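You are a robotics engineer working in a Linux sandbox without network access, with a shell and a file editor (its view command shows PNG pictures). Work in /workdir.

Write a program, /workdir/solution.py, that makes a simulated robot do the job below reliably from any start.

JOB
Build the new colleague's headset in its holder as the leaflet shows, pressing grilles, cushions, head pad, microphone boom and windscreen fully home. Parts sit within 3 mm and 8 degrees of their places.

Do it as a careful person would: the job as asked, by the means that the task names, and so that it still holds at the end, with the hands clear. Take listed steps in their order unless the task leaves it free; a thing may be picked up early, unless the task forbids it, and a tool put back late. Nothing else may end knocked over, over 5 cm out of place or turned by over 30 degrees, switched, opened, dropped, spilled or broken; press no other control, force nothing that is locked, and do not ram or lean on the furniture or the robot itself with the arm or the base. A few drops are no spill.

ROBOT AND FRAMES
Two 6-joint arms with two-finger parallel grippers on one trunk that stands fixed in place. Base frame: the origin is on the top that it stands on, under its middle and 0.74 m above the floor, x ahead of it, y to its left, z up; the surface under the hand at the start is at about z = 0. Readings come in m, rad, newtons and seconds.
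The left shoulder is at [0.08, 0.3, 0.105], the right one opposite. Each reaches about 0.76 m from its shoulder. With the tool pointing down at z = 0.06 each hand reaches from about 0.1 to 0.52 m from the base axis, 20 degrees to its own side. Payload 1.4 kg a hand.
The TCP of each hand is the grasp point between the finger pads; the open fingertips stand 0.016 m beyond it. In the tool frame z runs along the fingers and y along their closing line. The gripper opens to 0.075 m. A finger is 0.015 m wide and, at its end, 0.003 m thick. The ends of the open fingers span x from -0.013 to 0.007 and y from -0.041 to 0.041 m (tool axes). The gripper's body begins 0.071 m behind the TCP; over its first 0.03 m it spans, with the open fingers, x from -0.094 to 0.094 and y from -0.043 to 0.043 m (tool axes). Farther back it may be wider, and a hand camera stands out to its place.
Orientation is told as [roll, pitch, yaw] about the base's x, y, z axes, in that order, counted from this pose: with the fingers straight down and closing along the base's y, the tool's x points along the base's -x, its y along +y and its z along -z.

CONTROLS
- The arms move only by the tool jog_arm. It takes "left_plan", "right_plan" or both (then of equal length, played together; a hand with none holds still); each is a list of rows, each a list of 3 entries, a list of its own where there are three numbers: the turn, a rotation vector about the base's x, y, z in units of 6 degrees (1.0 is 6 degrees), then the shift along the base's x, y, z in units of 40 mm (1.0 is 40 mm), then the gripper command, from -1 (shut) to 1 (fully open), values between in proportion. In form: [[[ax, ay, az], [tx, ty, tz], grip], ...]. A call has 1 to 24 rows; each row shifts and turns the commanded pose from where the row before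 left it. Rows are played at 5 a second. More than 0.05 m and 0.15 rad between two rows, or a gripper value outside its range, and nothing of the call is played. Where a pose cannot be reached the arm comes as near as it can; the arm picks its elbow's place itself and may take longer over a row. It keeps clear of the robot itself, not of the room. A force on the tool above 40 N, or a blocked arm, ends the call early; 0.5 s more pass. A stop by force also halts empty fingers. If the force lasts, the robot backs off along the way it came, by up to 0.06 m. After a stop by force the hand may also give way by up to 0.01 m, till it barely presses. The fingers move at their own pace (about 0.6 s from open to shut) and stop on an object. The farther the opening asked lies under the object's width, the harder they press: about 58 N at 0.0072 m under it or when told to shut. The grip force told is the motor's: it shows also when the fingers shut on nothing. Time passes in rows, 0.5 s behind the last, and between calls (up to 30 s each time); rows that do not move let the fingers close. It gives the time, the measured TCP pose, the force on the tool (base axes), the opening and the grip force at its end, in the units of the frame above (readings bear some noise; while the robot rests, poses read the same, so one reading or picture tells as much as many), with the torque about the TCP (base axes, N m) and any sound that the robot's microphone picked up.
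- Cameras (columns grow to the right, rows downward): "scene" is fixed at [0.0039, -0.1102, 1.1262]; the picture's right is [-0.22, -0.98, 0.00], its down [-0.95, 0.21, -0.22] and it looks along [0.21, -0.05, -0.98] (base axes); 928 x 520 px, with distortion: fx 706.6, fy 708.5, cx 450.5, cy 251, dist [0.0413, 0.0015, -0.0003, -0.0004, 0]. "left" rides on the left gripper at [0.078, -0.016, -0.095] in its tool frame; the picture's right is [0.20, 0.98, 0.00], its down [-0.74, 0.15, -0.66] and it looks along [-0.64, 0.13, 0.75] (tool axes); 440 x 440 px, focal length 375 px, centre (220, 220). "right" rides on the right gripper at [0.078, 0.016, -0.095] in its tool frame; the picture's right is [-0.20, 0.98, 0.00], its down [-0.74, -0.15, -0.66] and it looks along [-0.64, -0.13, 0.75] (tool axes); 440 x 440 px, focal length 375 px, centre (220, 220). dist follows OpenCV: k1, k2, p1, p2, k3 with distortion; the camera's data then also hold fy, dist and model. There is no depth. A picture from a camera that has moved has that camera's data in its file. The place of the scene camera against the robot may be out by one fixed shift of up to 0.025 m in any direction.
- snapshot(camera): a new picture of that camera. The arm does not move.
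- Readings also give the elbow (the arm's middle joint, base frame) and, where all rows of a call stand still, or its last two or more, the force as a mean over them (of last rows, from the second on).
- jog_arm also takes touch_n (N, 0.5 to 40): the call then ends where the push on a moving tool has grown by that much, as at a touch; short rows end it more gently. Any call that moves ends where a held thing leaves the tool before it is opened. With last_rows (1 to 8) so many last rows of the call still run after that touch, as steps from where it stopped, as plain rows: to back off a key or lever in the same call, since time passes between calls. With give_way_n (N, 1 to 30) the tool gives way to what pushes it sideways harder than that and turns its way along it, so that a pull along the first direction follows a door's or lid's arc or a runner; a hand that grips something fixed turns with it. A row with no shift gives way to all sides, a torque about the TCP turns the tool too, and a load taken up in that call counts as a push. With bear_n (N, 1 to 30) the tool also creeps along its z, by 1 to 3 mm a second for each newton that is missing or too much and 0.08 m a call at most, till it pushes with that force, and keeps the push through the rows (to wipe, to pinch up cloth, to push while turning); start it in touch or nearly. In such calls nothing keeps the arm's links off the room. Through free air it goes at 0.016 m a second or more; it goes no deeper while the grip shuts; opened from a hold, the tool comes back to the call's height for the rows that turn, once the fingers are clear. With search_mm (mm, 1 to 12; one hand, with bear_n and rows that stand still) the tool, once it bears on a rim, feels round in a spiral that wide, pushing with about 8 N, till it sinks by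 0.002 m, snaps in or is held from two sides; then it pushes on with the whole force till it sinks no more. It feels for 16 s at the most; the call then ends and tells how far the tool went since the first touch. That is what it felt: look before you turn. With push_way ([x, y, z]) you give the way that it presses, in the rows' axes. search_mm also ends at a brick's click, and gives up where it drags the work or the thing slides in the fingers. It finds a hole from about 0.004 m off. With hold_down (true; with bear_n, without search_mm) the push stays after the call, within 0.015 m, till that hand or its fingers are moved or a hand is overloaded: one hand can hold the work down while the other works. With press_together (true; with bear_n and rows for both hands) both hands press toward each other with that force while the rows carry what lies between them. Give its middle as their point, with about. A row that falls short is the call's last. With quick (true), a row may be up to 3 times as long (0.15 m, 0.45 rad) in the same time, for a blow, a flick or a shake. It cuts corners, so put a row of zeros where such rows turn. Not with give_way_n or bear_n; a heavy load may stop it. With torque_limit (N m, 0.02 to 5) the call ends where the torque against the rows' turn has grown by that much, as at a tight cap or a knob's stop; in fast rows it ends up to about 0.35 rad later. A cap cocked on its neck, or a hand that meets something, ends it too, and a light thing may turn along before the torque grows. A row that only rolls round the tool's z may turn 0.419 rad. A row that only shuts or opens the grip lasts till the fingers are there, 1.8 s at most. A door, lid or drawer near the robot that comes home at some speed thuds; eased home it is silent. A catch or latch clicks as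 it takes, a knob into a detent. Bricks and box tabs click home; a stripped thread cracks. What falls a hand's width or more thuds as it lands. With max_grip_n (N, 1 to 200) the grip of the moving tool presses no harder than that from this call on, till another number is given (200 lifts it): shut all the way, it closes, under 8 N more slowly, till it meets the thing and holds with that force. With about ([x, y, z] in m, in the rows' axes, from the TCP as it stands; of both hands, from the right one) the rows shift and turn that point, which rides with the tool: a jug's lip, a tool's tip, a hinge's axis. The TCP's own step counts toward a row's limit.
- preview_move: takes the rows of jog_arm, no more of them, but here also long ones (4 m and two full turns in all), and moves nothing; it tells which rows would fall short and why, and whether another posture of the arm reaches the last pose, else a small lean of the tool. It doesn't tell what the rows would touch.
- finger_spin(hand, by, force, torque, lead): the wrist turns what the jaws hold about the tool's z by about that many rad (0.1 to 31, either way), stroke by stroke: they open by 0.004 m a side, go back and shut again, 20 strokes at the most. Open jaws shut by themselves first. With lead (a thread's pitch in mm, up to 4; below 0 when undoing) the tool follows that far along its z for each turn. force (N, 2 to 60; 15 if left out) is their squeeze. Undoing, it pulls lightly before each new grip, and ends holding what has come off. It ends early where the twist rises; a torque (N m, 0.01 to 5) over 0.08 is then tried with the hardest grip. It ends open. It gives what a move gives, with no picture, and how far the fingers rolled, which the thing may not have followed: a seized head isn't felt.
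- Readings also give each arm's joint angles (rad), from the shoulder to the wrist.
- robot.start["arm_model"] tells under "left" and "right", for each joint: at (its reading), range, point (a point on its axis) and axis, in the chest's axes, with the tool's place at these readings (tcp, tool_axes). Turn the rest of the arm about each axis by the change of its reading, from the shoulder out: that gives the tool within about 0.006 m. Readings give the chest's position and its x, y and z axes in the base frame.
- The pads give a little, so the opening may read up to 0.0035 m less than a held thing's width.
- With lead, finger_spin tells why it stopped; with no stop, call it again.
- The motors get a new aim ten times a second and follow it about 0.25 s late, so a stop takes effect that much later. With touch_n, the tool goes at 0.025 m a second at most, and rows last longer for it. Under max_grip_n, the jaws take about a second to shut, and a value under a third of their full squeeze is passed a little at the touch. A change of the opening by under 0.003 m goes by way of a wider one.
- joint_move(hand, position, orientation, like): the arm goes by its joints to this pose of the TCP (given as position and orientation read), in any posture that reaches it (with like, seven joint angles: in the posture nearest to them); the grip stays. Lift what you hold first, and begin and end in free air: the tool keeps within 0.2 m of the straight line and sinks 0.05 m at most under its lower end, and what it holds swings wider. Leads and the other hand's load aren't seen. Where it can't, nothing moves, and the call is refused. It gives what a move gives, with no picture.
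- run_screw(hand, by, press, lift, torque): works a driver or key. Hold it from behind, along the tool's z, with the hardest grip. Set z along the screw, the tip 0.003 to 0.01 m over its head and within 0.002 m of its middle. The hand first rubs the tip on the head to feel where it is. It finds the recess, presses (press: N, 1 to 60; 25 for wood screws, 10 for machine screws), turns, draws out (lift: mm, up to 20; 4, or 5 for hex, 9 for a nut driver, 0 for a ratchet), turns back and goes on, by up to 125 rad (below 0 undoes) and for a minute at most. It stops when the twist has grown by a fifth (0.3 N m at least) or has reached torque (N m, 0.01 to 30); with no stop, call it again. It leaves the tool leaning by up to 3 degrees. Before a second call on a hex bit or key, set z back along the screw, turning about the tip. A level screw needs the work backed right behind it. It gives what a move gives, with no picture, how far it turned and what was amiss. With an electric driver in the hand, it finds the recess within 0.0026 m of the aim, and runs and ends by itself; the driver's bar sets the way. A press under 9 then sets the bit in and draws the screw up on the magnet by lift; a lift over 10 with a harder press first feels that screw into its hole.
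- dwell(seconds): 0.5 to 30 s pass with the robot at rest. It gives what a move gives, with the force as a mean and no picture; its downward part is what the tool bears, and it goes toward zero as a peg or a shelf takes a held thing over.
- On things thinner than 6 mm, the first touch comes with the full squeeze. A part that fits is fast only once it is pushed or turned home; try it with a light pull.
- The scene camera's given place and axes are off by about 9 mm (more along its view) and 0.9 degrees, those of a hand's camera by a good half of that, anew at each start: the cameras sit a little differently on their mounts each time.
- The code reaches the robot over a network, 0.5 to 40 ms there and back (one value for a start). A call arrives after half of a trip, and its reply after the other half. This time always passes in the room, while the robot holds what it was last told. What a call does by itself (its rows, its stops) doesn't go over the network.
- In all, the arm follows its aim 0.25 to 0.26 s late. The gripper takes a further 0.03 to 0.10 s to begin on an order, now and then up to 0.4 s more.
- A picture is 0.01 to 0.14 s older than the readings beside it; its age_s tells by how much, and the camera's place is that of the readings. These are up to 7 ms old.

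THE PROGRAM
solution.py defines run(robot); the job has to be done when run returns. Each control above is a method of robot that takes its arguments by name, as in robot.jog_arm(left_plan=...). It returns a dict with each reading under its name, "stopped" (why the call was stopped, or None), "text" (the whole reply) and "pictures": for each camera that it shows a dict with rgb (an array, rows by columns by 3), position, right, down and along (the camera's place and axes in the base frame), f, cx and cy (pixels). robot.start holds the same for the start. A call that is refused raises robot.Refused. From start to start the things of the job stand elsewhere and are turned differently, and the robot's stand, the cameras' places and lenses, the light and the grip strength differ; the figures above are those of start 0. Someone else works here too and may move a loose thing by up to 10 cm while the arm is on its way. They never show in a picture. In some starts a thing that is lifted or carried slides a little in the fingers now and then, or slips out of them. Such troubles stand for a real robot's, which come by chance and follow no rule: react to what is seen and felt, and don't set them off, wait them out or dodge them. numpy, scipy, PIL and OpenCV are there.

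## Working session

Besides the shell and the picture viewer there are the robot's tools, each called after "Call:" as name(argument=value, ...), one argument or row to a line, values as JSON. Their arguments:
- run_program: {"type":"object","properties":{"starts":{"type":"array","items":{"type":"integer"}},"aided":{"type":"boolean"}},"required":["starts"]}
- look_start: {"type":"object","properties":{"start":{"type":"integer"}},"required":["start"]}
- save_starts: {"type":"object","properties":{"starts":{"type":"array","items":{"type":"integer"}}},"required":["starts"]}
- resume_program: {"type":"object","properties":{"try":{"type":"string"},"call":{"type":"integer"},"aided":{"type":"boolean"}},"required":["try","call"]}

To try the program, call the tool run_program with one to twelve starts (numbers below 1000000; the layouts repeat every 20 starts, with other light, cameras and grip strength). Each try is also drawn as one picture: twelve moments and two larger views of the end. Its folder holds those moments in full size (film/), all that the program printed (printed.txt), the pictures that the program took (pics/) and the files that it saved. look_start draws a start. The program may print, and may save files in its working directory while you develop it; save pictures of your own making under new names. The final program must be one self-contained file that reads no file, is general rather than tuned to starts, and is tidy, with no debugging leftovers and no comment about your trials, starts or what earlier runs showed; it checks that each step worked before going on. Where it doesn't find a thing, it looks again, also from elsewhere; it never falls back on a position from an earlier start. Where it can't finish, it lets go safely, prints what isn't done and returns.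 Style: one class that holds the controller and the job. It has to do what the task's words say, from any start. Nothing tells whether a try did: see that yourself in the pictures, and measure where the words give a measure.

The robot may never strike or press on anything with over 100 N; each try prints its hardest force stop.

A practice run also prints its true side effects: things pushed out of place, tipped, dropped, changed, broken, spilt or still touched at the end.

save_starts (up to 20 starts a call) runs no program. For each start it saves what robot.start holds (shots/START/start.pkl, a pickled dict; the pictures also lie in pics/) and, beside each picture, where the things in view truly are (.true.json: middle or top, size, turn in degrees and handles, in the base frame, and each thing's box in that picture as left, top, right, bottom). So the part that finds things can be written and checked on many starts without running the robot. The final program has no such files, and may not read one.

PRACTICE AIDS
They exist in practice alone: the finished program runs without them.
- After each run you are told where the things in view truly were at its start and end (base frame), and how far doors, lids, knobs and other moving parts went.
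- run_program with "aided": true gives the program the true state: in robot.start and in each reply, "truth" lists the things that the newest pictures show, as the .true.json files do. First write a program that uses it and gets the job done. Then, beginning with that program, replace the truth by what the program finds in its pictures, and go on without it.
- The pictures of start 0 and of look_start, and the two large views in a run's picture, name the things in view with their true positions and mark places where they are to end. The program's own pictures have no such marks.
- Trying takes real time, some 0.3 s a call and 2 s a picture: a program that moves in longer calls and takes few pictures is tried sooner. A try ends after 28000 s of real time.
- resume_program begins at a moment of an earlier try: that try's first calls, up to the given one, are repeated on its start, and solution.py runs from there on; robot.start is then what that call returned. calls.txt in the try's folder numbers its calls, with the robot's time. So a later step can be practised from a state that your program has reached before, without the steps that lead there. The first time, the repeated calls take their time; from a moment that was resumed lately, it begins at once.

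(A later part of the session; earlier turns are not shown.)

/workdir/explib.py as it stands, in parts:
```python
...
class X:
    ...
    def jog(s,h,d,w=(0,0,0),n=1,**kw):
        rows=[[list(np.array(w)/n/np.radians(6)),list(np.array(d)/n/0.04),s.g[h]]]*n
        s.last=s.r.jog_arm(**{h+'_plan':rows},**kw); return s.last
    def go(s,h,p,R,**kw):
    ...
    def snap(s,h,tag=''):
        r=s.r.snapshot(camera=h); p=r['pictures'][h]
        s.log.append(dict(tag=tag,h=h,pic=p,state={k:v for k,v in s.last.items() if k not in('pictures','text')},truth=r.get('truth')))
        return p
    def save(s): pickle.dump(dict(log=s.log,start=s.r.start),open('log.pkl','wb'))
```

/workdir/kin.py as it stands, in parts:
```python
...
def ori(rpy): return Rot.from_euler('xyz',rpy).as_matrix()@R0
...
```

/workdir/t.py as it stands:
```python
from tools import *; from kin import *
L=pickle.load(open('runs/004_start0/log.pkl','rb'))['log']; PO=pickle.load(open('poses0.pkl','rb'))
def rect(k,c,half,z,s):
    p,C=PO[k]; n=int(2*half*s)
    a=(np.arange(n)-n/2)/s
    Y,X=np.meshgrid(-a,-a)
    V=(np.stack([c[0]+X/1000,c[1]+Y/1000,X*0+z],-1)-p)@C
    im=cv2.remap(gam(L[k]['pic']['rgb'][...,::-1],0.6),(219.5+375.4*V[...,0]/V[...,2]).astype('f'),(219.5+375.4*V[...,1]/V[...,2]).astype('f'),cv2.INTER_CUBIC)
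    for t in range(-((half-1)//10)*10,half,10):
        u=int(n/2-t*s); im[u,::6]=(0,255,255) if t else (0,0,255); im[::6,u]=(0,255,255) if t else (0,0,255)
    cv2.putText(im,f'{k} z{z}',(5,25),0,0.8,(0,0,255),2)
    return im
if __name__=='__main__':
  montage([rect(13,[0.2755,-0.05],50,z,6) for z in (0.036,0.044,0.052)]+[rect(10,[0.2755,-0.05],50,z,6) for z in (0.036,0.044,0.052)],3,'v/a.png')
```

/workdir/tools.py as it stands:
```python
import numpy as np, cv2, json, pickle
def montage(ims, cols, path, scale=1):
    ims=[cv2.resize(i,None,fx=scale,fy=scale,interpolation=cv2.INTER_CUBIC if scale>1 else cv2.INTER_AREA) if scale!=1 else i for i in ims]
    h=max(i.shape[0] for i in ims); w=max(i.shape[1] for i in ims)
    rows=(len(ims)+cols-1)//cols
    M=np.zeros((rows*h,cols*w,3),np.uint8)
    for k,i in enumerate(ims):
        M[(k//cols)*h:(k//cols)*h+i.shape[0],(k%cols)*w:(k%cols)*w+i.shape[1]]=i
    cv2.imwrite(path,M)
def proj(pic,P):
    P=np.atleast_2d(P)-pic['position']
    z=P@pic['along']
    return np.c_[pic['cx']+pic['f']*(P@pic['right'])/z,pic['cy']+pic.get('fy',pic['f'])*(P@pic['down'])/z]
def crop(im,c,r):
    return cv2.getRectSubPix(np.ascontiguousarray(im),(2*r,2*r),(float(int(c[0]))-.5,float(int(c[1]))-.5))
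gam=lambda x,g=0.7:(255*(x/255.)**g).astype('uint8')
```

View /workdir/v/a.png

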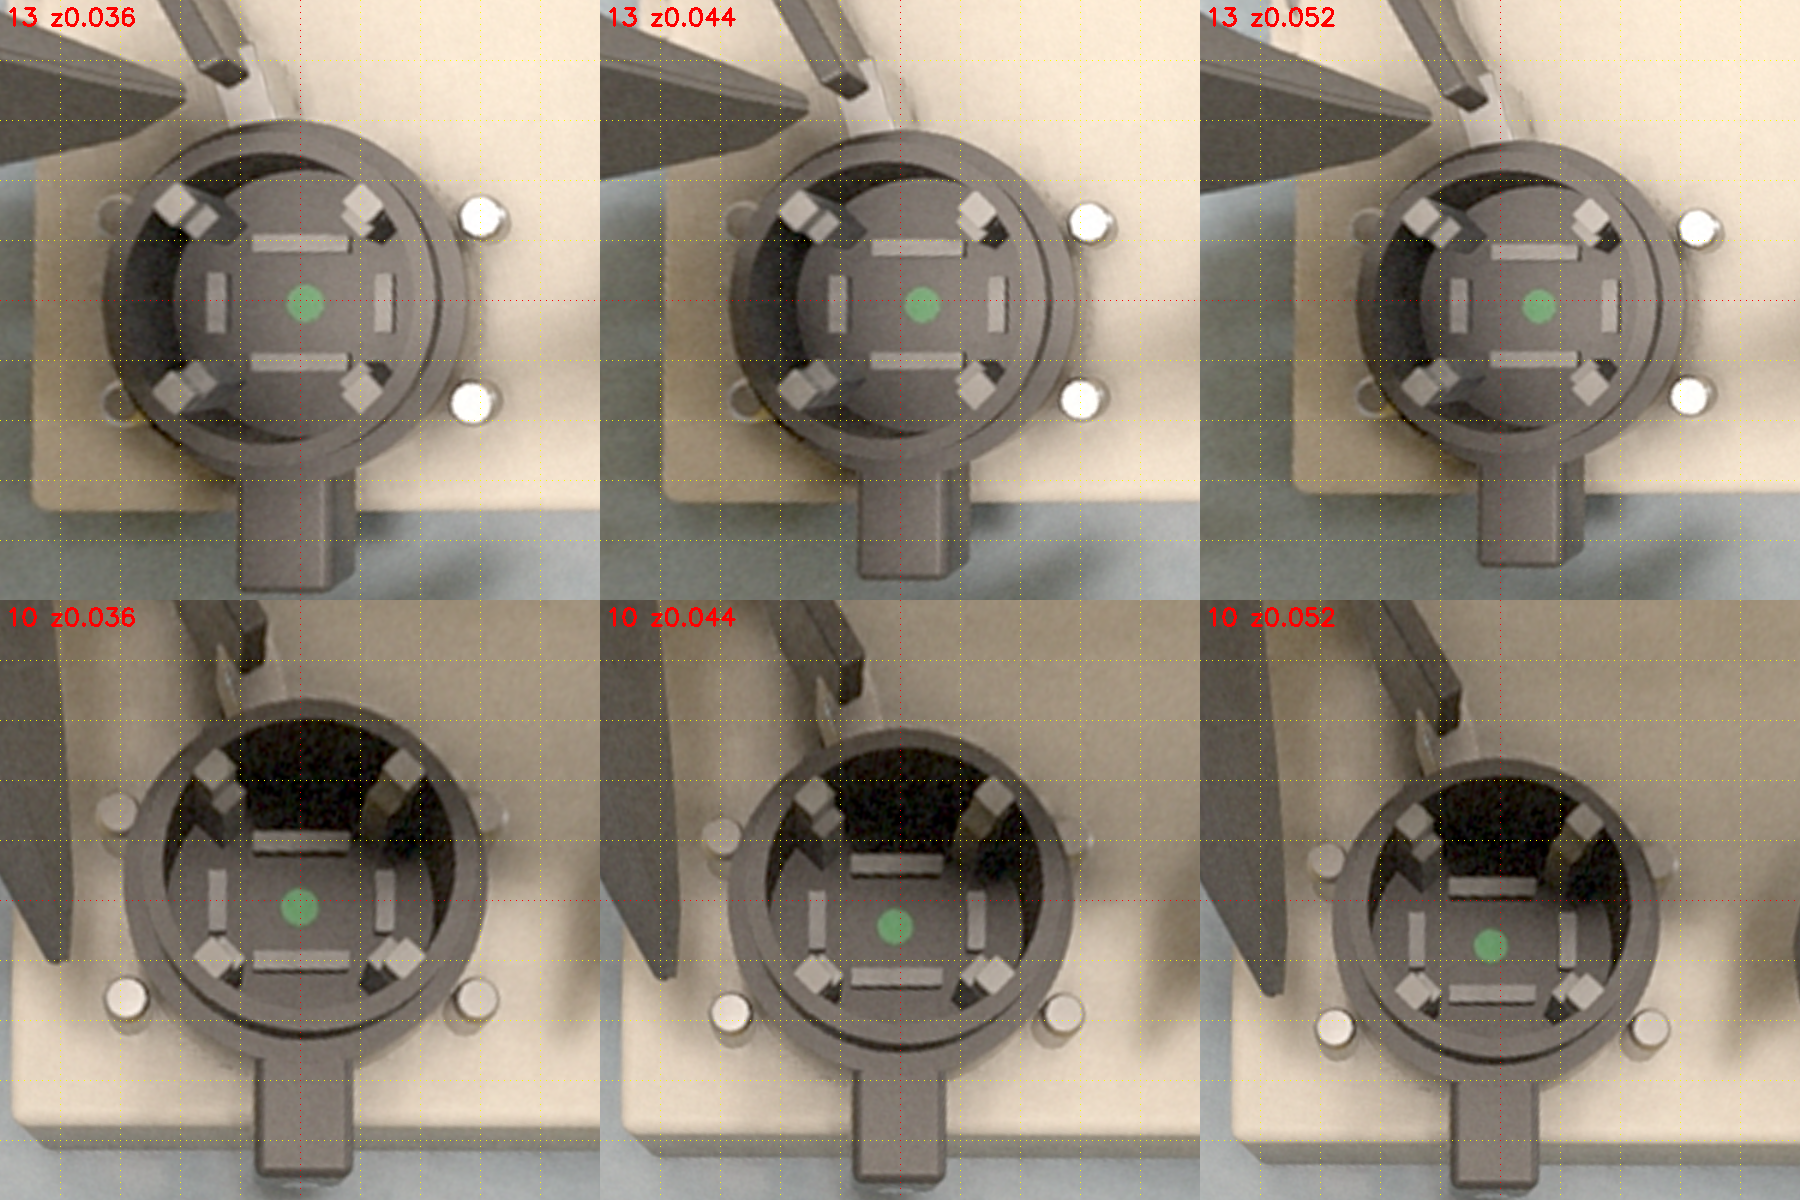

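```bash
cd /workdir; rm -f v/a.png; cp t.py rectv.py; python3 -c "
from rectv import *
montage([rect(20,[0.3555,-0.1],110,0.050,4),rect(18,[0.3555,-0.1],110,0.050,4)],2,'v/a.png')
montage([gam(L[17]['pic']['rgb'][150:300,130:350,::-1],0.5)[::-1,::-1], gam(cv2.imread('shots/14/pics/000_scene.png'),0.5)[160:320,500:720]],2,'v/b.png',4)
"
```

```text
(no output)
```

View /workdir/v/a.png

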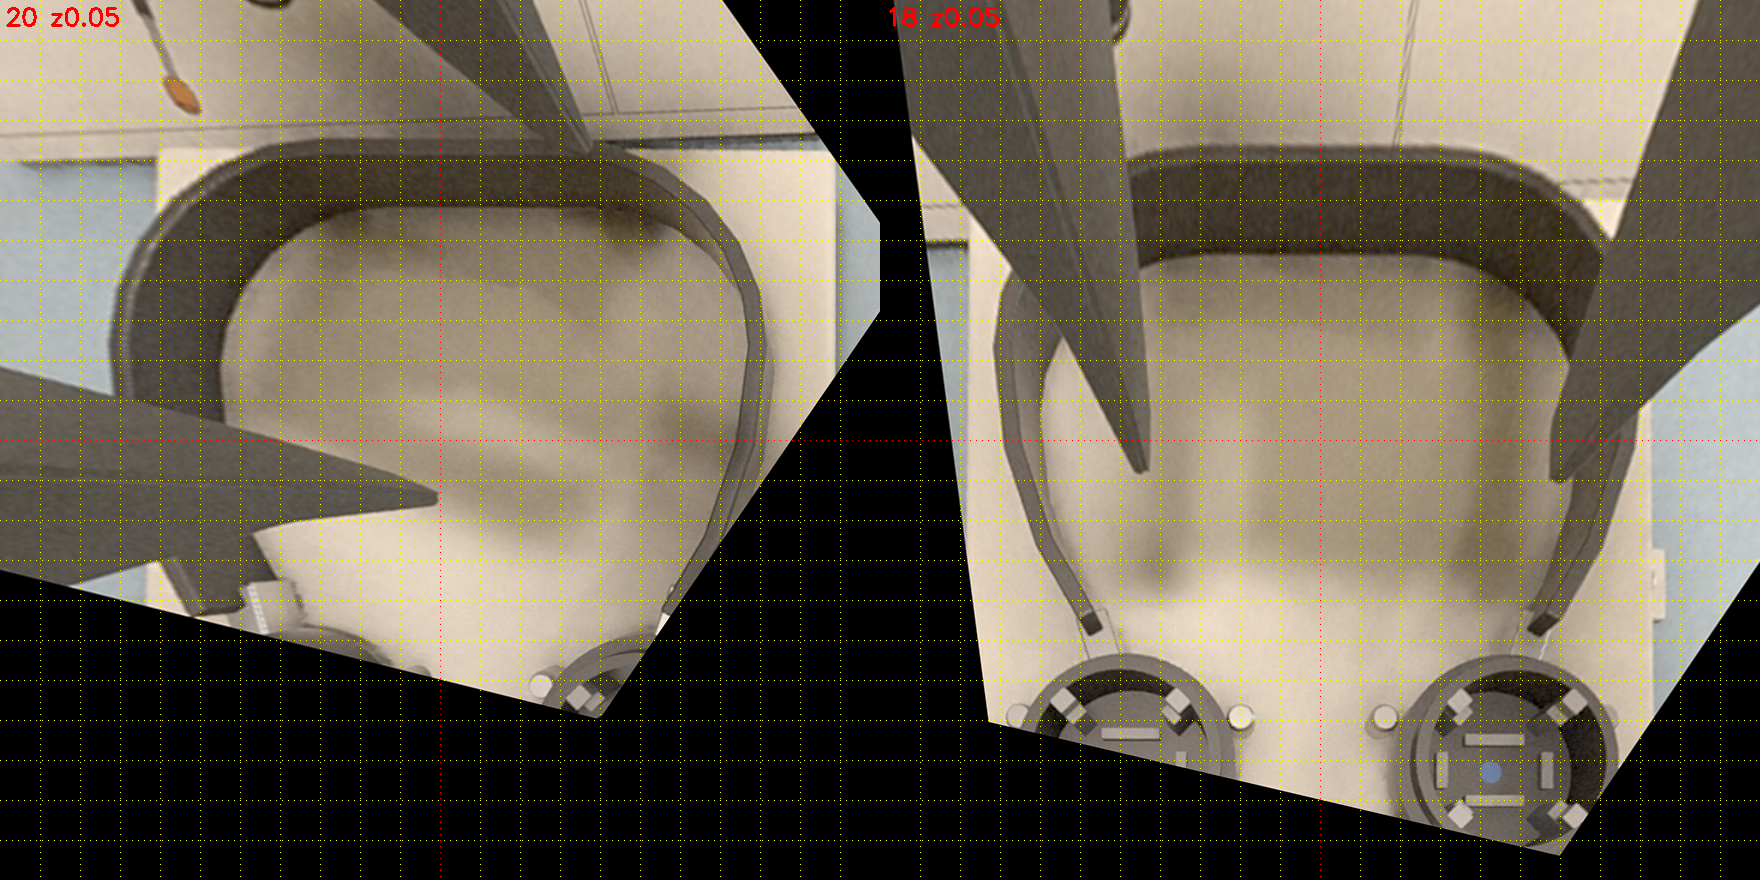

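View /workdir/v/b.png

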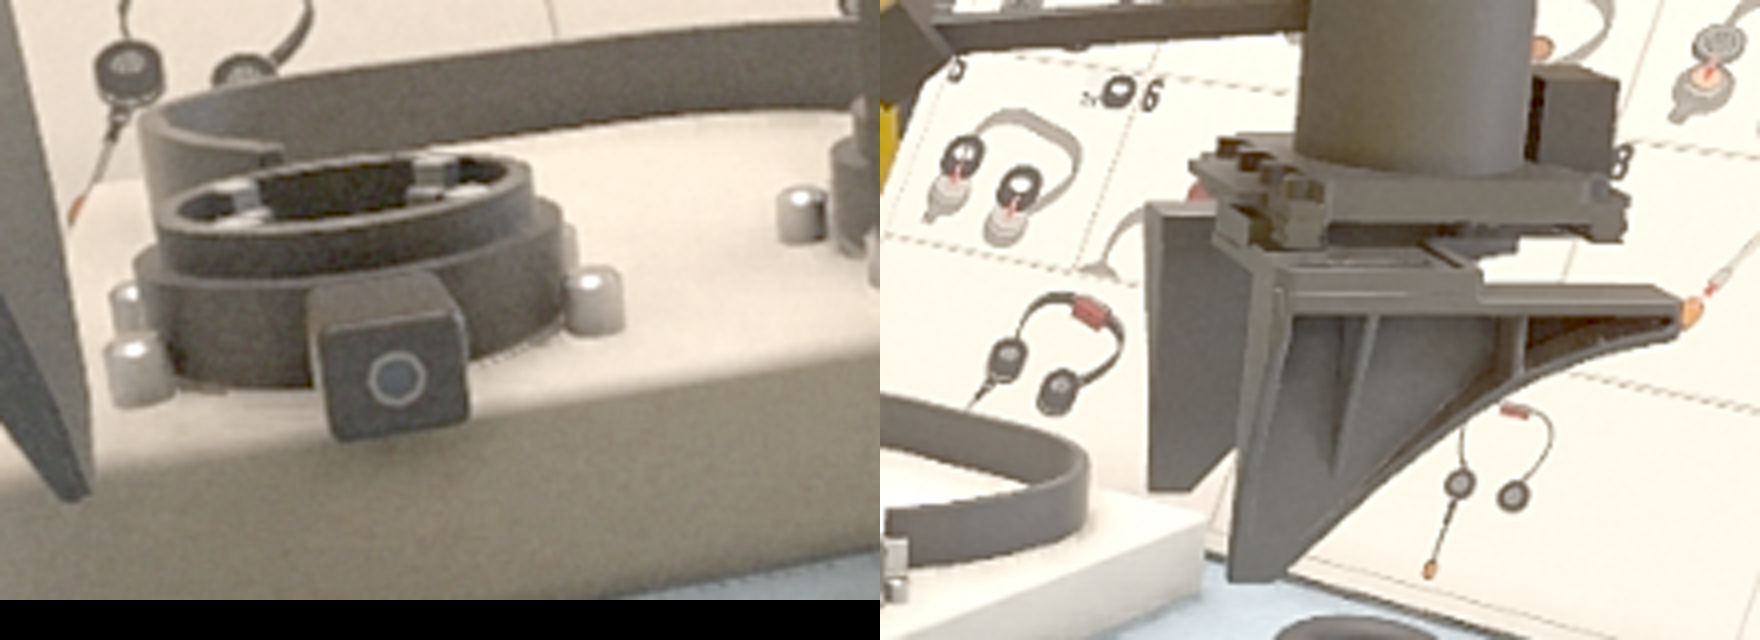

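```bash
cd /workdir; rm -f v/a.png v/b.png; cat > solution.py <<'E'
import sys; sys.path.insert(0,'/workdir')
from explib import *
def run(robot):
    x=X(robot); h='right'
    x.go(h,[0.3,-0.5,0.14],ori([0,0,-0.6]))
    x.go(h,[0.24,-0.62,0.16],ori([0,0,0])); x.jog(h,[0,0,0]); x.snap('scene','side'); x.snap(h,'open')
    x.go(h,[0.24,-0.62,0.16],ori([0,0,-1.57])); x.jog(h,[0,0,0]); x.snap('scene','front')
    for g in (0.5,0,-0.3,-0.6,-1):
        x.g[h]=g; x.jog(h,[0,0,0],n=3); x.snap(h,'g'); print(g,x.last['right_gripper_width'])
    x.snap('scene','front')
    x.go(h,[0.24,-0.62,0.16],ori([0,0,0])); x.jog(h,[0,0,0]); x.snap('scene','side')
    x.save()
E
```

```text
(no output)
```

Call:
run_program(
  starts=[14],
)

```text
start 14: the program ran to its end; ended at 11 s after 19 calls; force stops 0; side effects: none; picture: runs/007_start14/film.png
truly, at the start (base frame, m): radio board middle [0.117, 0.016, 0.006], turned 38.0 degrees; headset battery middle [0.176, -0.152, 0.006], turned -87.0 degrees; speaker middle [0.088, -0.053, 0.006], turned 51.0 degrees; speaker middle [0.686, -0.154, 0.006], turned -3.0 degrees; speaker grille middle [0.233, 0.213, 0.005], turned 12.0 degrees; ear cushion middle [0.164, 0.133, 0.013], turned 56.0 degrees; speaker grille middle [0.425, -0.243, 0.005], turned 60.0 degrees; ear cushion middle [0.482, -0.155, 0.013], turned 180.0 degrees; head pad middle [0.134, -0.124, 0.012], turned -148.0 degrees; microphone boom middle [0.058, 0.132, 0.006], turned 56.0 degrees; foam windscreen middle [0.536, -0.381, 0.011], turned 82.0 degrees; headset frame middle [0.307, -0.046, 0.041], turned -45.0 degrees; leaflet middle [0.536, 0.066, 0.133], turned -47.0 degrees
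truly, at the end (base frame, m): radio board middle [0.117, 0.016, 0.006], turned 38.0 degrees; headset battery middle [0.176, -0.152, 0.006], turned -87.0 degrees; speaker middle [0.088, -0.053, 0.006], turned 51.0 degrees; speaker middle [0.686, -0.154, 0.006], turned -3.0 degrees; speaker grille middle [0.233, 0.213, 0.005], turned 12.0 degrees; ear cushion middle [0.164, 0.133, 0.013], turned 56.0 degrees; speaker grille middle [0.425, -0.243, 0.005], turned 60.0 degrees; ear cushion middle [0.482, -0.155, 0.013], turned 180.0 degrees; head pad middle [0.134, -0.124, 0.012], turned -148.0 degrees; microphone boom middle [0.058, 0.132, 0.006], turned 56.0 degrees; foam windscreen middle [0.536, -0.381, 0.011], turned 82.0 degrees; leaflet middle [0.536, 0.066, 0.133], turned -47.0 degrees; headset frame middle [0.307, -0.046, 0.041], turned -45.0 degrees
UNREACH [0.24, -0.62, 0.16] 6.807605548872577e-07 -0.04940257897576439
UNREACH [0.24, -0.62, 0.16] 9.660585377514588e-07 -0.09579882718482247
0.5 0.0561
0 0.038
-0.3 0.026
-0.6 0.0149
-1 0.0
UNREACH [0.24, -0.62, 0.16] 6.807605548872577e-07 -0.04940257897576439
```

```bash
cd /workdir; cat > t.py <<'E'
from tools import *; from kin import *
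L=pickle.load(open('runs/007_start14/log.pkl','rb'))['log']
ims=[]
for l in L:
    if l['h']!='scene': continue
    pic=l['pic']; s=l['state']; p=np.array(s['right_position']); R=ori(s['right_orientation'])
    S=5; a=(np.arange(800)-400)/S/1000; b=(np.arange(640)-480)/S/1000
    A,B=np.meshgrid(a,b)
    if l['tag']=='side': P=np.stack([A-0.03,A*0-s['right_gripper_width']/2,B],-1)
    else: P=np.stack([A*0,A,B],-1)
    V=(P@R.T+p-pic['position'])@np.c_[pic['right'],pic['down'],pic['along']]
    u=V[...,:2]/V[...,2:]; u*=1+pic['dist'][0]*(u**2).sum(-1,keepdims=True)
    im=cv2.remap(gam(pic['rgb'][...,::-1],0.5),(pic['cx']+pic['f']*u[...,0]).astype('f'),(pic['cy']+pic['fy']*u[...,1]).astype('f'),cv2.INTER_CUBIC)
    im[30::50,::6]=(0,255,255); im[::6,::50]=(0,255,255); im[480,::3]=(0,0,255); im[::3,550 if l['tag']=='side' else 400]=(0,0,255)
    ims.append(im)
montage(ims,2,'v/a.png')
montage([gam(l['pic']['rgb'][...,::-1],0.5) for l in L if l['h']!='scene'][::2]+[gam(L[-3]['pic']['rgb'][...,::-1],0.5)],4,'v/b.png')
E
python3 t.py
```

```text
(no output)
```

View /workdir/v/a.png

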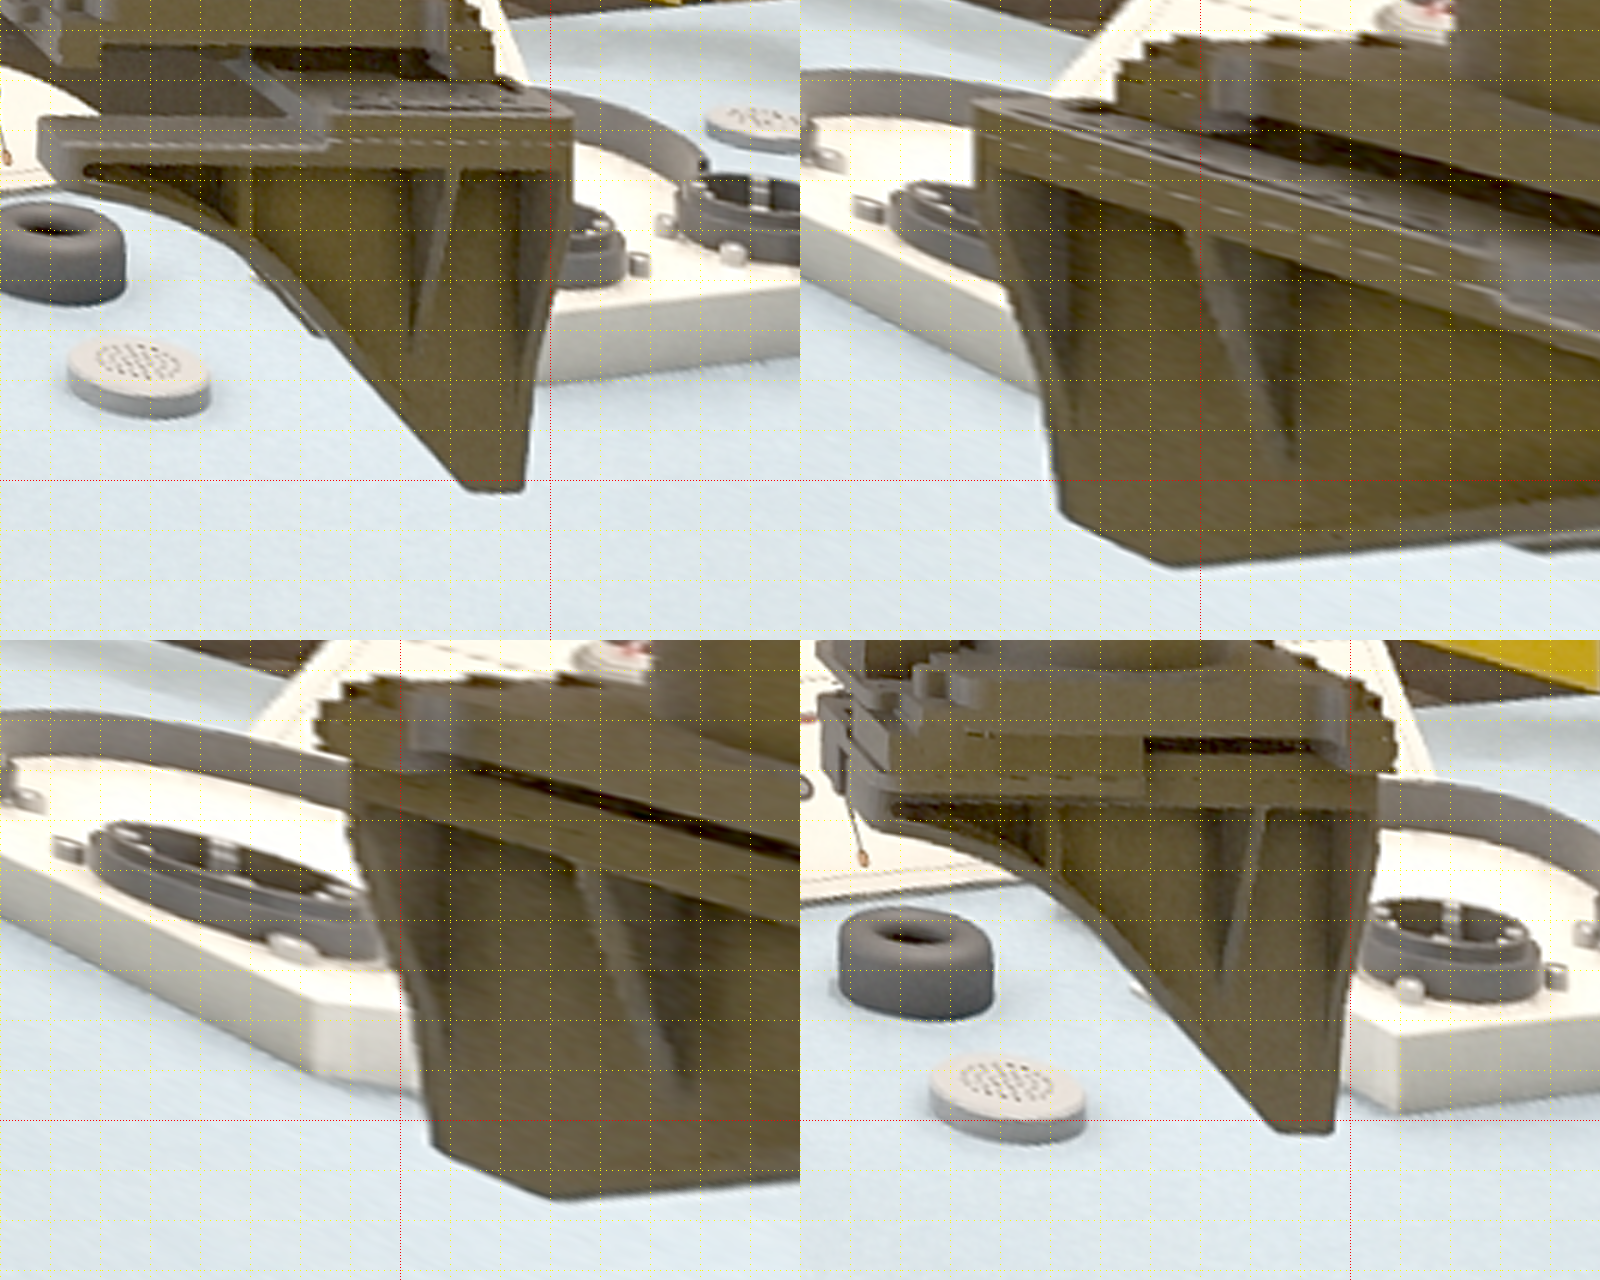

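View /workdir/v/b.png

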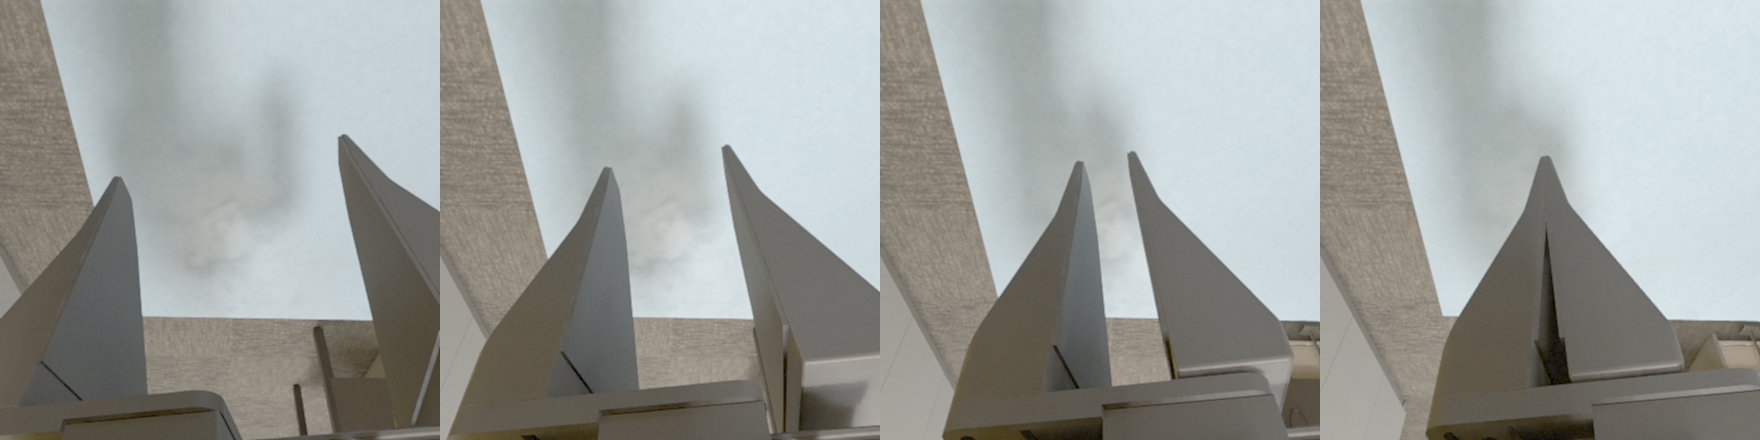

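```bash
cd /workdir; rm -f v/a.png v/b.png
cat > vis.py <<'E'
from types import SimpleNamespace as Record

import cv2
import numpy as np
from scipy.spatial.transform import Rotation

MM = 1e-3
DEG = np.pi / 180


# ---------------------------------------------------------------- poses

def pose(p=(0, 0, 0), R=None):
    T = np.eye(4)
    T[:3, 3] = p
    if R is not None:
        T[:3, :3] = R
    return T


def turn(vector):
    return cv2.Rodrigues(np.asarray(vector, float))[0]


def turn_of(R):
    return Rotation.from_matrix(R).as_rotvec()


def flat(x, y, yaw=0.0, z=0.0):
    return pose((x, y, z), turn((0, 0, yaw)))


def inverse(T):
    return pose(-T[:3, :3].T @ T[:3, 3], T[:3, :3].T)


def carry(T, points):
    return np.asarray(points, float) @ T[:3, :3].T + T[:3, 3]


def nudge(T, step):
    """T shifted by step[:3] and turned about its own origin by step[3:], in the outer axes."""
    return pose(T[:3, 3] + step[:3], turn(step[3:]) @ T[:3, :3])


def step_between(A, B):
    return np.r_[B[:3, 3] - A[:3, 3], turn_of(B[:3, :3] @ A[:3, :3].T)]


def skew(v):
    return np.array([[0, -v[2], v[1]], [v[2], 0, -v[0]], [-v[1], v[0], 0]])


def spread(*sigmas):
    return np.diag(np.square(sigmas))


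# ---------------------------------------------------------------- shapes

# A tone is the mix of log red, green and blue that is higher inside a piece than around it.
TONES = {"dark": (-.4, -.4, -.4), "light": (.4, .4, .4), "warm": (2, 0, -2), "green": (-1, 2, -1),
         "blue": (-1.5, 0, 1.5), "red": (1.5, -1.5, 0), "orange": (1, 0, -1), "any": (0, 0, 0)}


def piece(points, tone, layer):
    """A convex piece given in mm. Pieces of one layer merge; a higher layer hides a lower one."""
    return Record(points=np.asarray(points, float) * MM, tone=tone, layer=layer)


def box(xs, ys, zs):
    return [(x, y, z) for x in xs for y in ys for z in zs]


def lathe(profile, centre=(0, 0, 0), axis=2, sides=48):
    """The rings (radius, height) of a round body."""
    a = np.arange(sides) * 2 * np.pi / sides
    rings = [np.c_[r * np.cos(a), r * np.sin(a), np.full(sides, h)] for r, h in profile]
    return np.roll(np.vstack(rings), axis - 2, axis=1) + centre


def placed(shape, T, lift=0):
    return [Record(points=carry(T, p.points), tone=p.tone, layer=p.layer + lift) for p in shape]


# ---------------------------------------------------------------- pictures

def pixels(view, points):
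    """Pixels of points given in the camera's frame."""
    u = points[..., :2] / np.maximum(points[..., 2:], 0.01)
    return u * (1 + view.k * np.minimum((u * u).sum(-1, keepdims=True), 1)) * view.f + view.centre


def sample(image, at):
    at = at.astype(np.float32)
    return cv2.remap(image, at[..., 0], at[..., 1], cv2.INTER_LINEAR, borderMode=cv2.BORDER_REPLICATE)


def paint(view, shape, T, grow=0):
    """Per pixel the highest layer of the shape that stands at T in the camera's frame."""
    image = np.zeros(view.rgb.shape[:2], np.uint8)
    for p in sorted(shape, key=lambda p: p.layer):
        uv = np.clip(pixels(view, carry(T, p.points)), -3000, 3000)
        cv2.fillConvexPoly(image, cv2.convexHull(np.int32(np.round(uv * 16))), int(p.layer), shift=4)
    return cv2.dilate(image, np.ones((2 * grow + 1,) * 2, np.uint8)) if grow else image


def outline(view, shape, T, hidden, spacing=3.0):
    """Visible points on the outlines of a shape, with their outward normals in the picture."""
    found = []
    for index, p in enumerate(shape):
        seen = carry(T, p.points)
        if p.tone is None or seen[:, 2].min() < 0.015:
            continue
        uv = pixels(view, seen)
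        a = cv2.convexHull(uv.astype(np.float32), returnPoints=False).ravel()
        b = np.roll(a, -1)
        run = uv[b] - uv[a]
        length = np.hypot(*run.T) + 1e-9
        ends = np.cumsum(length)
        s = np.arange(spacing / 2, ends[-1], spacing)
        k = np.searchsorted(ends, s)
        t = 1 - (ends[k] - s) / length[k]
        t = (t * seen[a[k], 2] / (t * seen[a[k], 2] + (1 - t) * seen[b[k], 2]))[:, None]
        found.append(np.c_[p.points[a[k]] * (1 - t) + p.points[b[k]] * t,
                           np.c_[run[k, 1], -run[k, 0]] / length[k, None],
                           np.tile((*TONES[p.tone], p.layer, index), (len(k), 1)), a[k], b[k], t])
    found = np.vstack(found) if found else np.zeros((0, 13))
    uv = pixels(view, carry(T, found[:, :3]))
    keep = ((uv > 4) & (uv < np.array(view.rgb.shape[1::-1]) - 5)).all(1)
    found, uv = found[keep], uv[keep]
    layers = paint(view, shape, T)
    inner, outer = (tuple(np.int32(np.round(uv + side * found[:, 3:5])).T[::-1]) for side in (-1, 2))
    found = found[(layers[inner] <= found[:, 8]) & (layers[outer] < found[:, 8]) & (hidden[inner] == 0)]
    return Record(points=found[:, :3], normal=found[:, 3:5], tone=found[:, 5:8], piece=found[:, 9].astype(int),
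                  ref=found[:, 10:])


def edge_strength(view, uv, edge, reach):
    """How much the picture looks like each outline point's edge, at half-pixel steps along its normal."""
    s = np.arange(-2 * reach - 5, 2 * reach + 6) / 2
    line = uv[:, None] + s[None, :, None] * edge.normal[:, None]
    along = edge.normal[:, None, ::-1] * (1, -1)
    colour = (sample(view.rgb, line) + sample(view.rgb, line + along) + sample(view.rgb, line - along)) / 3
    tone = np.einsum("nsc,nc->ns", np.log(colour + 10), edge.tone)
    gate = np.where(edge.tone.any(1)[:, None], np.clip((tone[:, :-10] - tone[:, 10:]) / 0.2, 0, 1), 0.7)
    slope = np.linalg.norm(colour[:, 6:-4] - colour[:, 4:-6], axis=2)
    level = (colour[:, :-10] + colour[:, 10:]).mean(2) / 2 + 25
    return slope / level, gate


def nearest_edges(view, uv, edge, sigma):
    """The offset along each normal to the likeliest edge, and a weight for it."""
    reach = int(np.clip(2.5 * sigma.max(), 3, 24))
    slope, gate = edge_strength(view, uv, edge, reach)
    s = np.arange(-2 * reach, 2 * reach + 1) / 2
    left, mid, right = slope[:, :-2], slope[:, 1:-1], slope[:, 2:]
    worth = (mid >= left) * (mid > right) * gate[:, 1:-1] * mid ** 2 / (mid ** 2 + 0.12 ** 2)
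    best = (worth * np.sqrt(mid) * np.exp(-0.5 * (s[1:-1] / sigma[:, None]) ** 2)).argmax(1)
    left, mid, right, worth = (v[np.arange(len(best)), best] for v in (left, mid, right, worth))
    return s[best + 1] + np.clip(0.25 * (right - left) / np.maximum(2 * mid - left - right, 1e-6), -.5, .5), worth


def fit(view, shape, camera, guess, prior, hidden, start=None, rounds=(8, 5, 3, 2, 1.2, 1.2)):
    """Fit a shape's outline to a picture. guess and camera are poses in one frame, prior is the
    covariance of a nudge of guess. Gives the pose, what the picture tells of it, and the share of
    the outline that lies on edges."""
    T = guess if start is None else start
    back, stiffness = inverse(camera), np.linalg.inv(prior)
    result = Record(pose=T, information=np.zeros((6, 6)), support=0.0, count=0)
    for width in rounds:
        edge = outline(view, shape, back @ T, hidden)
        if len(edge.points) < 12:
            break
        lever = edge.points @ T[:3, :3].T
        seen = carry(back, lever + T[:3, 3])
        across = edge.normal * view.f / seen[:, 2:]
        pull = np.c_[across, -(across * seen[:, :2]).sum(1) / seen[:, 2]] @ back[:3, :3]
        J = np.c_[pull, np.cross(lever, pull)]
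        offset, worth = nearest_edges(view, pixels(view, seen), edge, np.full(len(J), float(width)))
        away, step = step_between(guess, T), np.zeros(6)
        for scale in (width, 0.7 * width, 0.5 * width):
            weight = worth / (1 + ((offset - J @ step) / scale) ** 2) ** 2 / (2 + width ** 2)
            information = J.T @ (J * weight[:, None])
            step = np.linalg.solve(information + stiffness, J.T @ (weight * offset) - stiffness @ away)
        T = nudge(T, step)
        hit = worth * np.exp(-0.5 * ((offset - J @ step) / 0.8) ** 2)
        result = Record(pose=T, information=information, support=hit.mean(), count=len(hit), hit=hit, edge=edge)
    return result
E
cat > dev.py <<'E'
from vis import *
from tools import montage,gam,crop
import pickle, json, kin
np.set_printoptions(precision=3,suppress=True,linewidth=200)
def mkview(pic):
    return Record(rgb=pic['rgb'].astype(np.float32),f=np.array([pic['f'],pic.get('fy',pic['f'])]),centre=np.array([pic['cx'],pic['cy']])-0.5,k=pic['dist'][0] if 'dist' in pic else 0.0,
        given=pose(pic['position'],Rotation.from_matrix(np.c_[pic['right'],pic['down'],pic['along']]).as_matrix()))
def mount(h):
    s=1 if h=='right' else -1
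    return pose((0.078,0.016*s,-0.095),Rotation.from_matrix(np.array([[-0.2018*s,0.9794,0],[-0.7395,-0.1524*s,-0.6557],[-0.6422,-0.1323*s,0.755]]).T).as_matrix())
def tool(s,h): return pose(s[h+'_position'],kin.ori(s[h+'_orientation']))
def draw(view,shape,T,hidden=None,scale=2,box=None,g=0.6):
    if hidden is None: hidden=np.zeros(view.rgb.shape[:2],np.uint8)
    e=outline(view,shape,T,hidden); uv=pixels(view,carry(T,e.points))
    im=cv2.resize(gam(view.rgb[...,::-1],g),None,fx=scale,fy=scale,interpolation=cv2.INTER_CUBIC)
    for u in uv: cv2.circle(im,tuple(int(v) for v in np.round(((u+0.5)*scale-0.5)*4)),3,(255,0,255),-1,shift=2)
    if box is not None:
        c=(uv.min(0)+uv.max(0))/2 if len(uv) else (220,220)
        im=crop(im,np.array(c)*scale,box)
    return im
def bundle(obs,make,par,sig,rounds=(4,3,2,1.5,1.2,1.2,1.2),verbose=True):
    """obs: records view,camera,guess,prior,pose,hidden,(arg); make(par,obs)->shape; refines par (dict) and poses"""
    keys=[k for k in par if sig.get(k,sig['*'])>0]; p0=np.array([par[k] for k in keys],float); S=np.array([sig.get(k,sig['*']) for k in keys])
    for width in rounds:
        H=np.diag(1/S**2); g=(p0-np.array([par[k] for k in keys]))/S**2; back=[]; tot=[]
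        for o in obs:
            shape=make(par,o); bk=inverse(o.camera); T=o.pose
            e=outline(o.view,shape,bk@T,o.hidden)
            if len(e.points)<12: back.append(None); continue
            lever=e.points@T[:3,:3].T; seen=carry(bk,lever+T[:3,3]); ac=e.normal*o.view.f/seen[:,2:]
            pull=np.c_[ac,-(ac*seen[:,:2]).sum(1)/seen[:,2]]@bk[:3,:3]; J=np.c_[pull,np.cross(lever,pull)]
            off,w=nearest_edges(o.view,pixels(o.view,seen),e,np.full(len(J),float(width)))
            base=np.r_[0,np.cumsum([len(p.points) for p in shape])][e.piece]; a=base+e.ref[:,0].astype(int); b=base+e.ref[:,1].astype(int); t=e.ref[:,2:]
            V=np.vstack([p.points for p in shape]); G=np.zeros((len(J),len(keys)))
            for j,k in enumerate(keys):
                d=(np.vstack([p.points for p in make({**par,k:par[k]+1e-3},o)])-V)/1e-3
                G[:,j]=((d[a]*(1-t)+d[b]*t)@T[:3,:3].T*pull).sum(1)
            tot.append((w*np.exp(-.5*(off/.8)**2)).mean()); o.support=tot[-1]
            w=w/(1+(off/(0.7*width))**2)**2/(2+width**2)
            K=np.linalg.inv(o.prior); A=J.T@(J*w[:,None])+K; B=J.T@(G*w[:,None]); ga=J.T@(w*off)-K@step_between(o.guess,T); Ai=np.linalg.inv(A)
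            H+=G.T@(G*w[:,None])-B.T@Ai@B; g+=G.T@(w*off)-B.T@Ai@ga; back.append((Ai,B,ga)); o.information=A-K
        d=np.linalg.solve(H,g)
        for k,v in zip(keys,d): par[k]+=v
        for o,bb in zip(obs,back):
            if bb is not None: o.pose=nudge(o.pose,bb[0]@(bb[2]-bb[1]@d))
    sd=np.sqrt(np.diag(np.linalg.inv(H)))
    if verbose: print('support %.2f'%np.mean(tot),' '.join('%s=%.2f(%.2f)'%(k,par[k],s) for k,s in zip(keys,sd)))
    return par
E
cat > fitfinger.py <<'E'
from dev import *
par=dict(t0=1.5,tb=1.5,z1=0,x1=7.2,t1=5,xo1=7.2,b1=-20,z2=-38,x2=13,t2=22,xo2=13,b2=-55,t3=24,x3=15,xb=-6,g2=0,gb1=0,gb2=0)
def make(p,o):
    out=[]
    for s in (-1,1):
        tip=[(6,0,16),(p['xb'],0,16),(6,p['t0'],16),(p['xb'],p['tb'],16)]
        mid=[(p['x1'],0,p['z1']),(p['xo1'],p['t1'],p['z1']),(p['b1'],p['gb1'],p['z1']),(p['b1'],3,p['z1'])]
        top=[(p['x2'],p['g2'],p['z2']),(p['xo2'],p['t2'],p['z2']),(p['b2'],p['gb2'],p['z2']),(p['b2'],10,p['z2'])]
        root=[(p['x3'],p['g2'],-52),(p['x3'],p['t3'],-52),(-90,0,-52),(-90,10,-52)]
        for a,tone in ((tip+mid,'dark'),(mid+top,'dark'),(top+root,None)):
            out.append(piece((np.array(a)+(0,o.width*500,0))*(1,s,1),tone,1))
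    return out
if __name__=='__main__':
  obs=[]
  for s in range(20):
    st=pickle.load(open(f'shots/{s}/start.pkl','rb'))
    for h in ('left','right'):
        v=mkview(st['pictures'][h]); hid=np.zeros((440,440),np.uint8); hid[340:]=1
        o=Record(view=v,camera=mount(h),guess=np.eye(4),prior=spread(.005,.005,.005,.012,.012,.012),hidden=hid,width=0.075,name=f'{s}{h[0]}')
        sh=make(par,o); best=None
        for dx in (-.008,0,.008):
          for dy in (-.006,0,.006):
            for dz in (-.006,0.006):
              f=fit(v,sh,o.camera,o.guess,o.prior,hid,start=pose((dx,dy,dz)),rounds=(10,6,4,2,1.5))
              if best is None or f.support>best.support: best=f
        o.pose=best.pose; obs.append(o)
  for l in pickle.load(open('runs/007_start14/log.pkl','rb'))['log']:
    if l['tag']=='g':
        o=Record(**vars(obs[29])); o.view=mkview(l['pic']); o.width=l['state']['right_gripper_width']; o.name='g'; obs.append(o)
  par=bundle(obs,make,par,{'*':2,'z1':3,'z2':4,'g2':0.3,'gb1':.2,'gb2':.3},rounds=(4,3,3,2,2,1.5,1.2,1.2,1.2,1.2))
  X=np.array([step_between(mount('left' if o.name[-1]=='l' else 'right'),inverse(o.pose)@o.camera)*1000 for o in obs])
  print('mean',X[:40].mean(0),'sd',X[:40].std(0),'max',np.abs(X).max(0)); print(X[[29,40,41,42,43,44]].round(1)); print([round(float(o.support),2) for o in obs])
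  pickle.dump((par,{o.name:inverse(o.pose)@o.camera for o in obs}),open('finger.pkl','wb'))
  montage([draw(o.view,make(par,o),inverse(o.camera)@o.pose,o.hidden)[200:760] for o in (obs[0],obs[1],obs[11],obs[42])],2,'v/a.png')
E
time python3 fitfinger.py
```

```text
support 0.61 t0=2.73(0.08) tb=1.50(2.00) z1=1.52(0.27) x1=8.58(0.41) t1=5.17(0.14) xo1=6.09(0.21) b1=-17.89(0.27) z2=-36.76(1.97) x2=12.94(2.00) t2=21.55(1.52) xo2=12.58(1.05) b2=-50.70(1.54) t3=24.00(2.00) x3=15.00(2.00) xb=-5.03(0.21) g2=0.02(0.30) gb1=-0.01(0.07) gb2=1.91(0.15)
mean [-0.512 -0.459 -0.073  1.22  -0.608 -1.028] sd [4.677 3.042 5.334 4.269 2.601 4.065] max [10.747  7.853 12.368 12.482  7.064 10.311]
[[-5.8 -4.3  0.7 -4.2 -0.5  4.7]
 [-6.  -4.1  0.5 -3.6  1.5  6.1]
 [-6.4 -4.2  0.8 -4.   3.1  6.7]
 [-6.4 -3.7  1.3  0.1  1.6  7.3]
 [-6.3 -4.8  1.8 -3.6 -0.9 -1.3]
 [-1.8 -3.5 -0.6 -0.2 -0.4 -0.3]]
[0.69, 0.58, 0.62, 0.66, 0.66, 0.65, 0.54, 0.56, 0.63, 0.63, 0.61, 0.64, 0.61, 0.59, 0.61, 0.66, 0.52, 0.64, 0.54, 0.63, 0.68, 0.59, 0.67, 0.66, 0.67, 0.65, 0.55, 0.68, 0.52, 0.65, 0.62, 0.57, 0.62, 0.63, 0.61, 0.67, 0.69, 0.61, 0.7, 0.68, 0.61, 0.58, 0.61, 0.46, 0.2]
real	0m7.672s
user	0m7.587s
sys	0m0.200s
```

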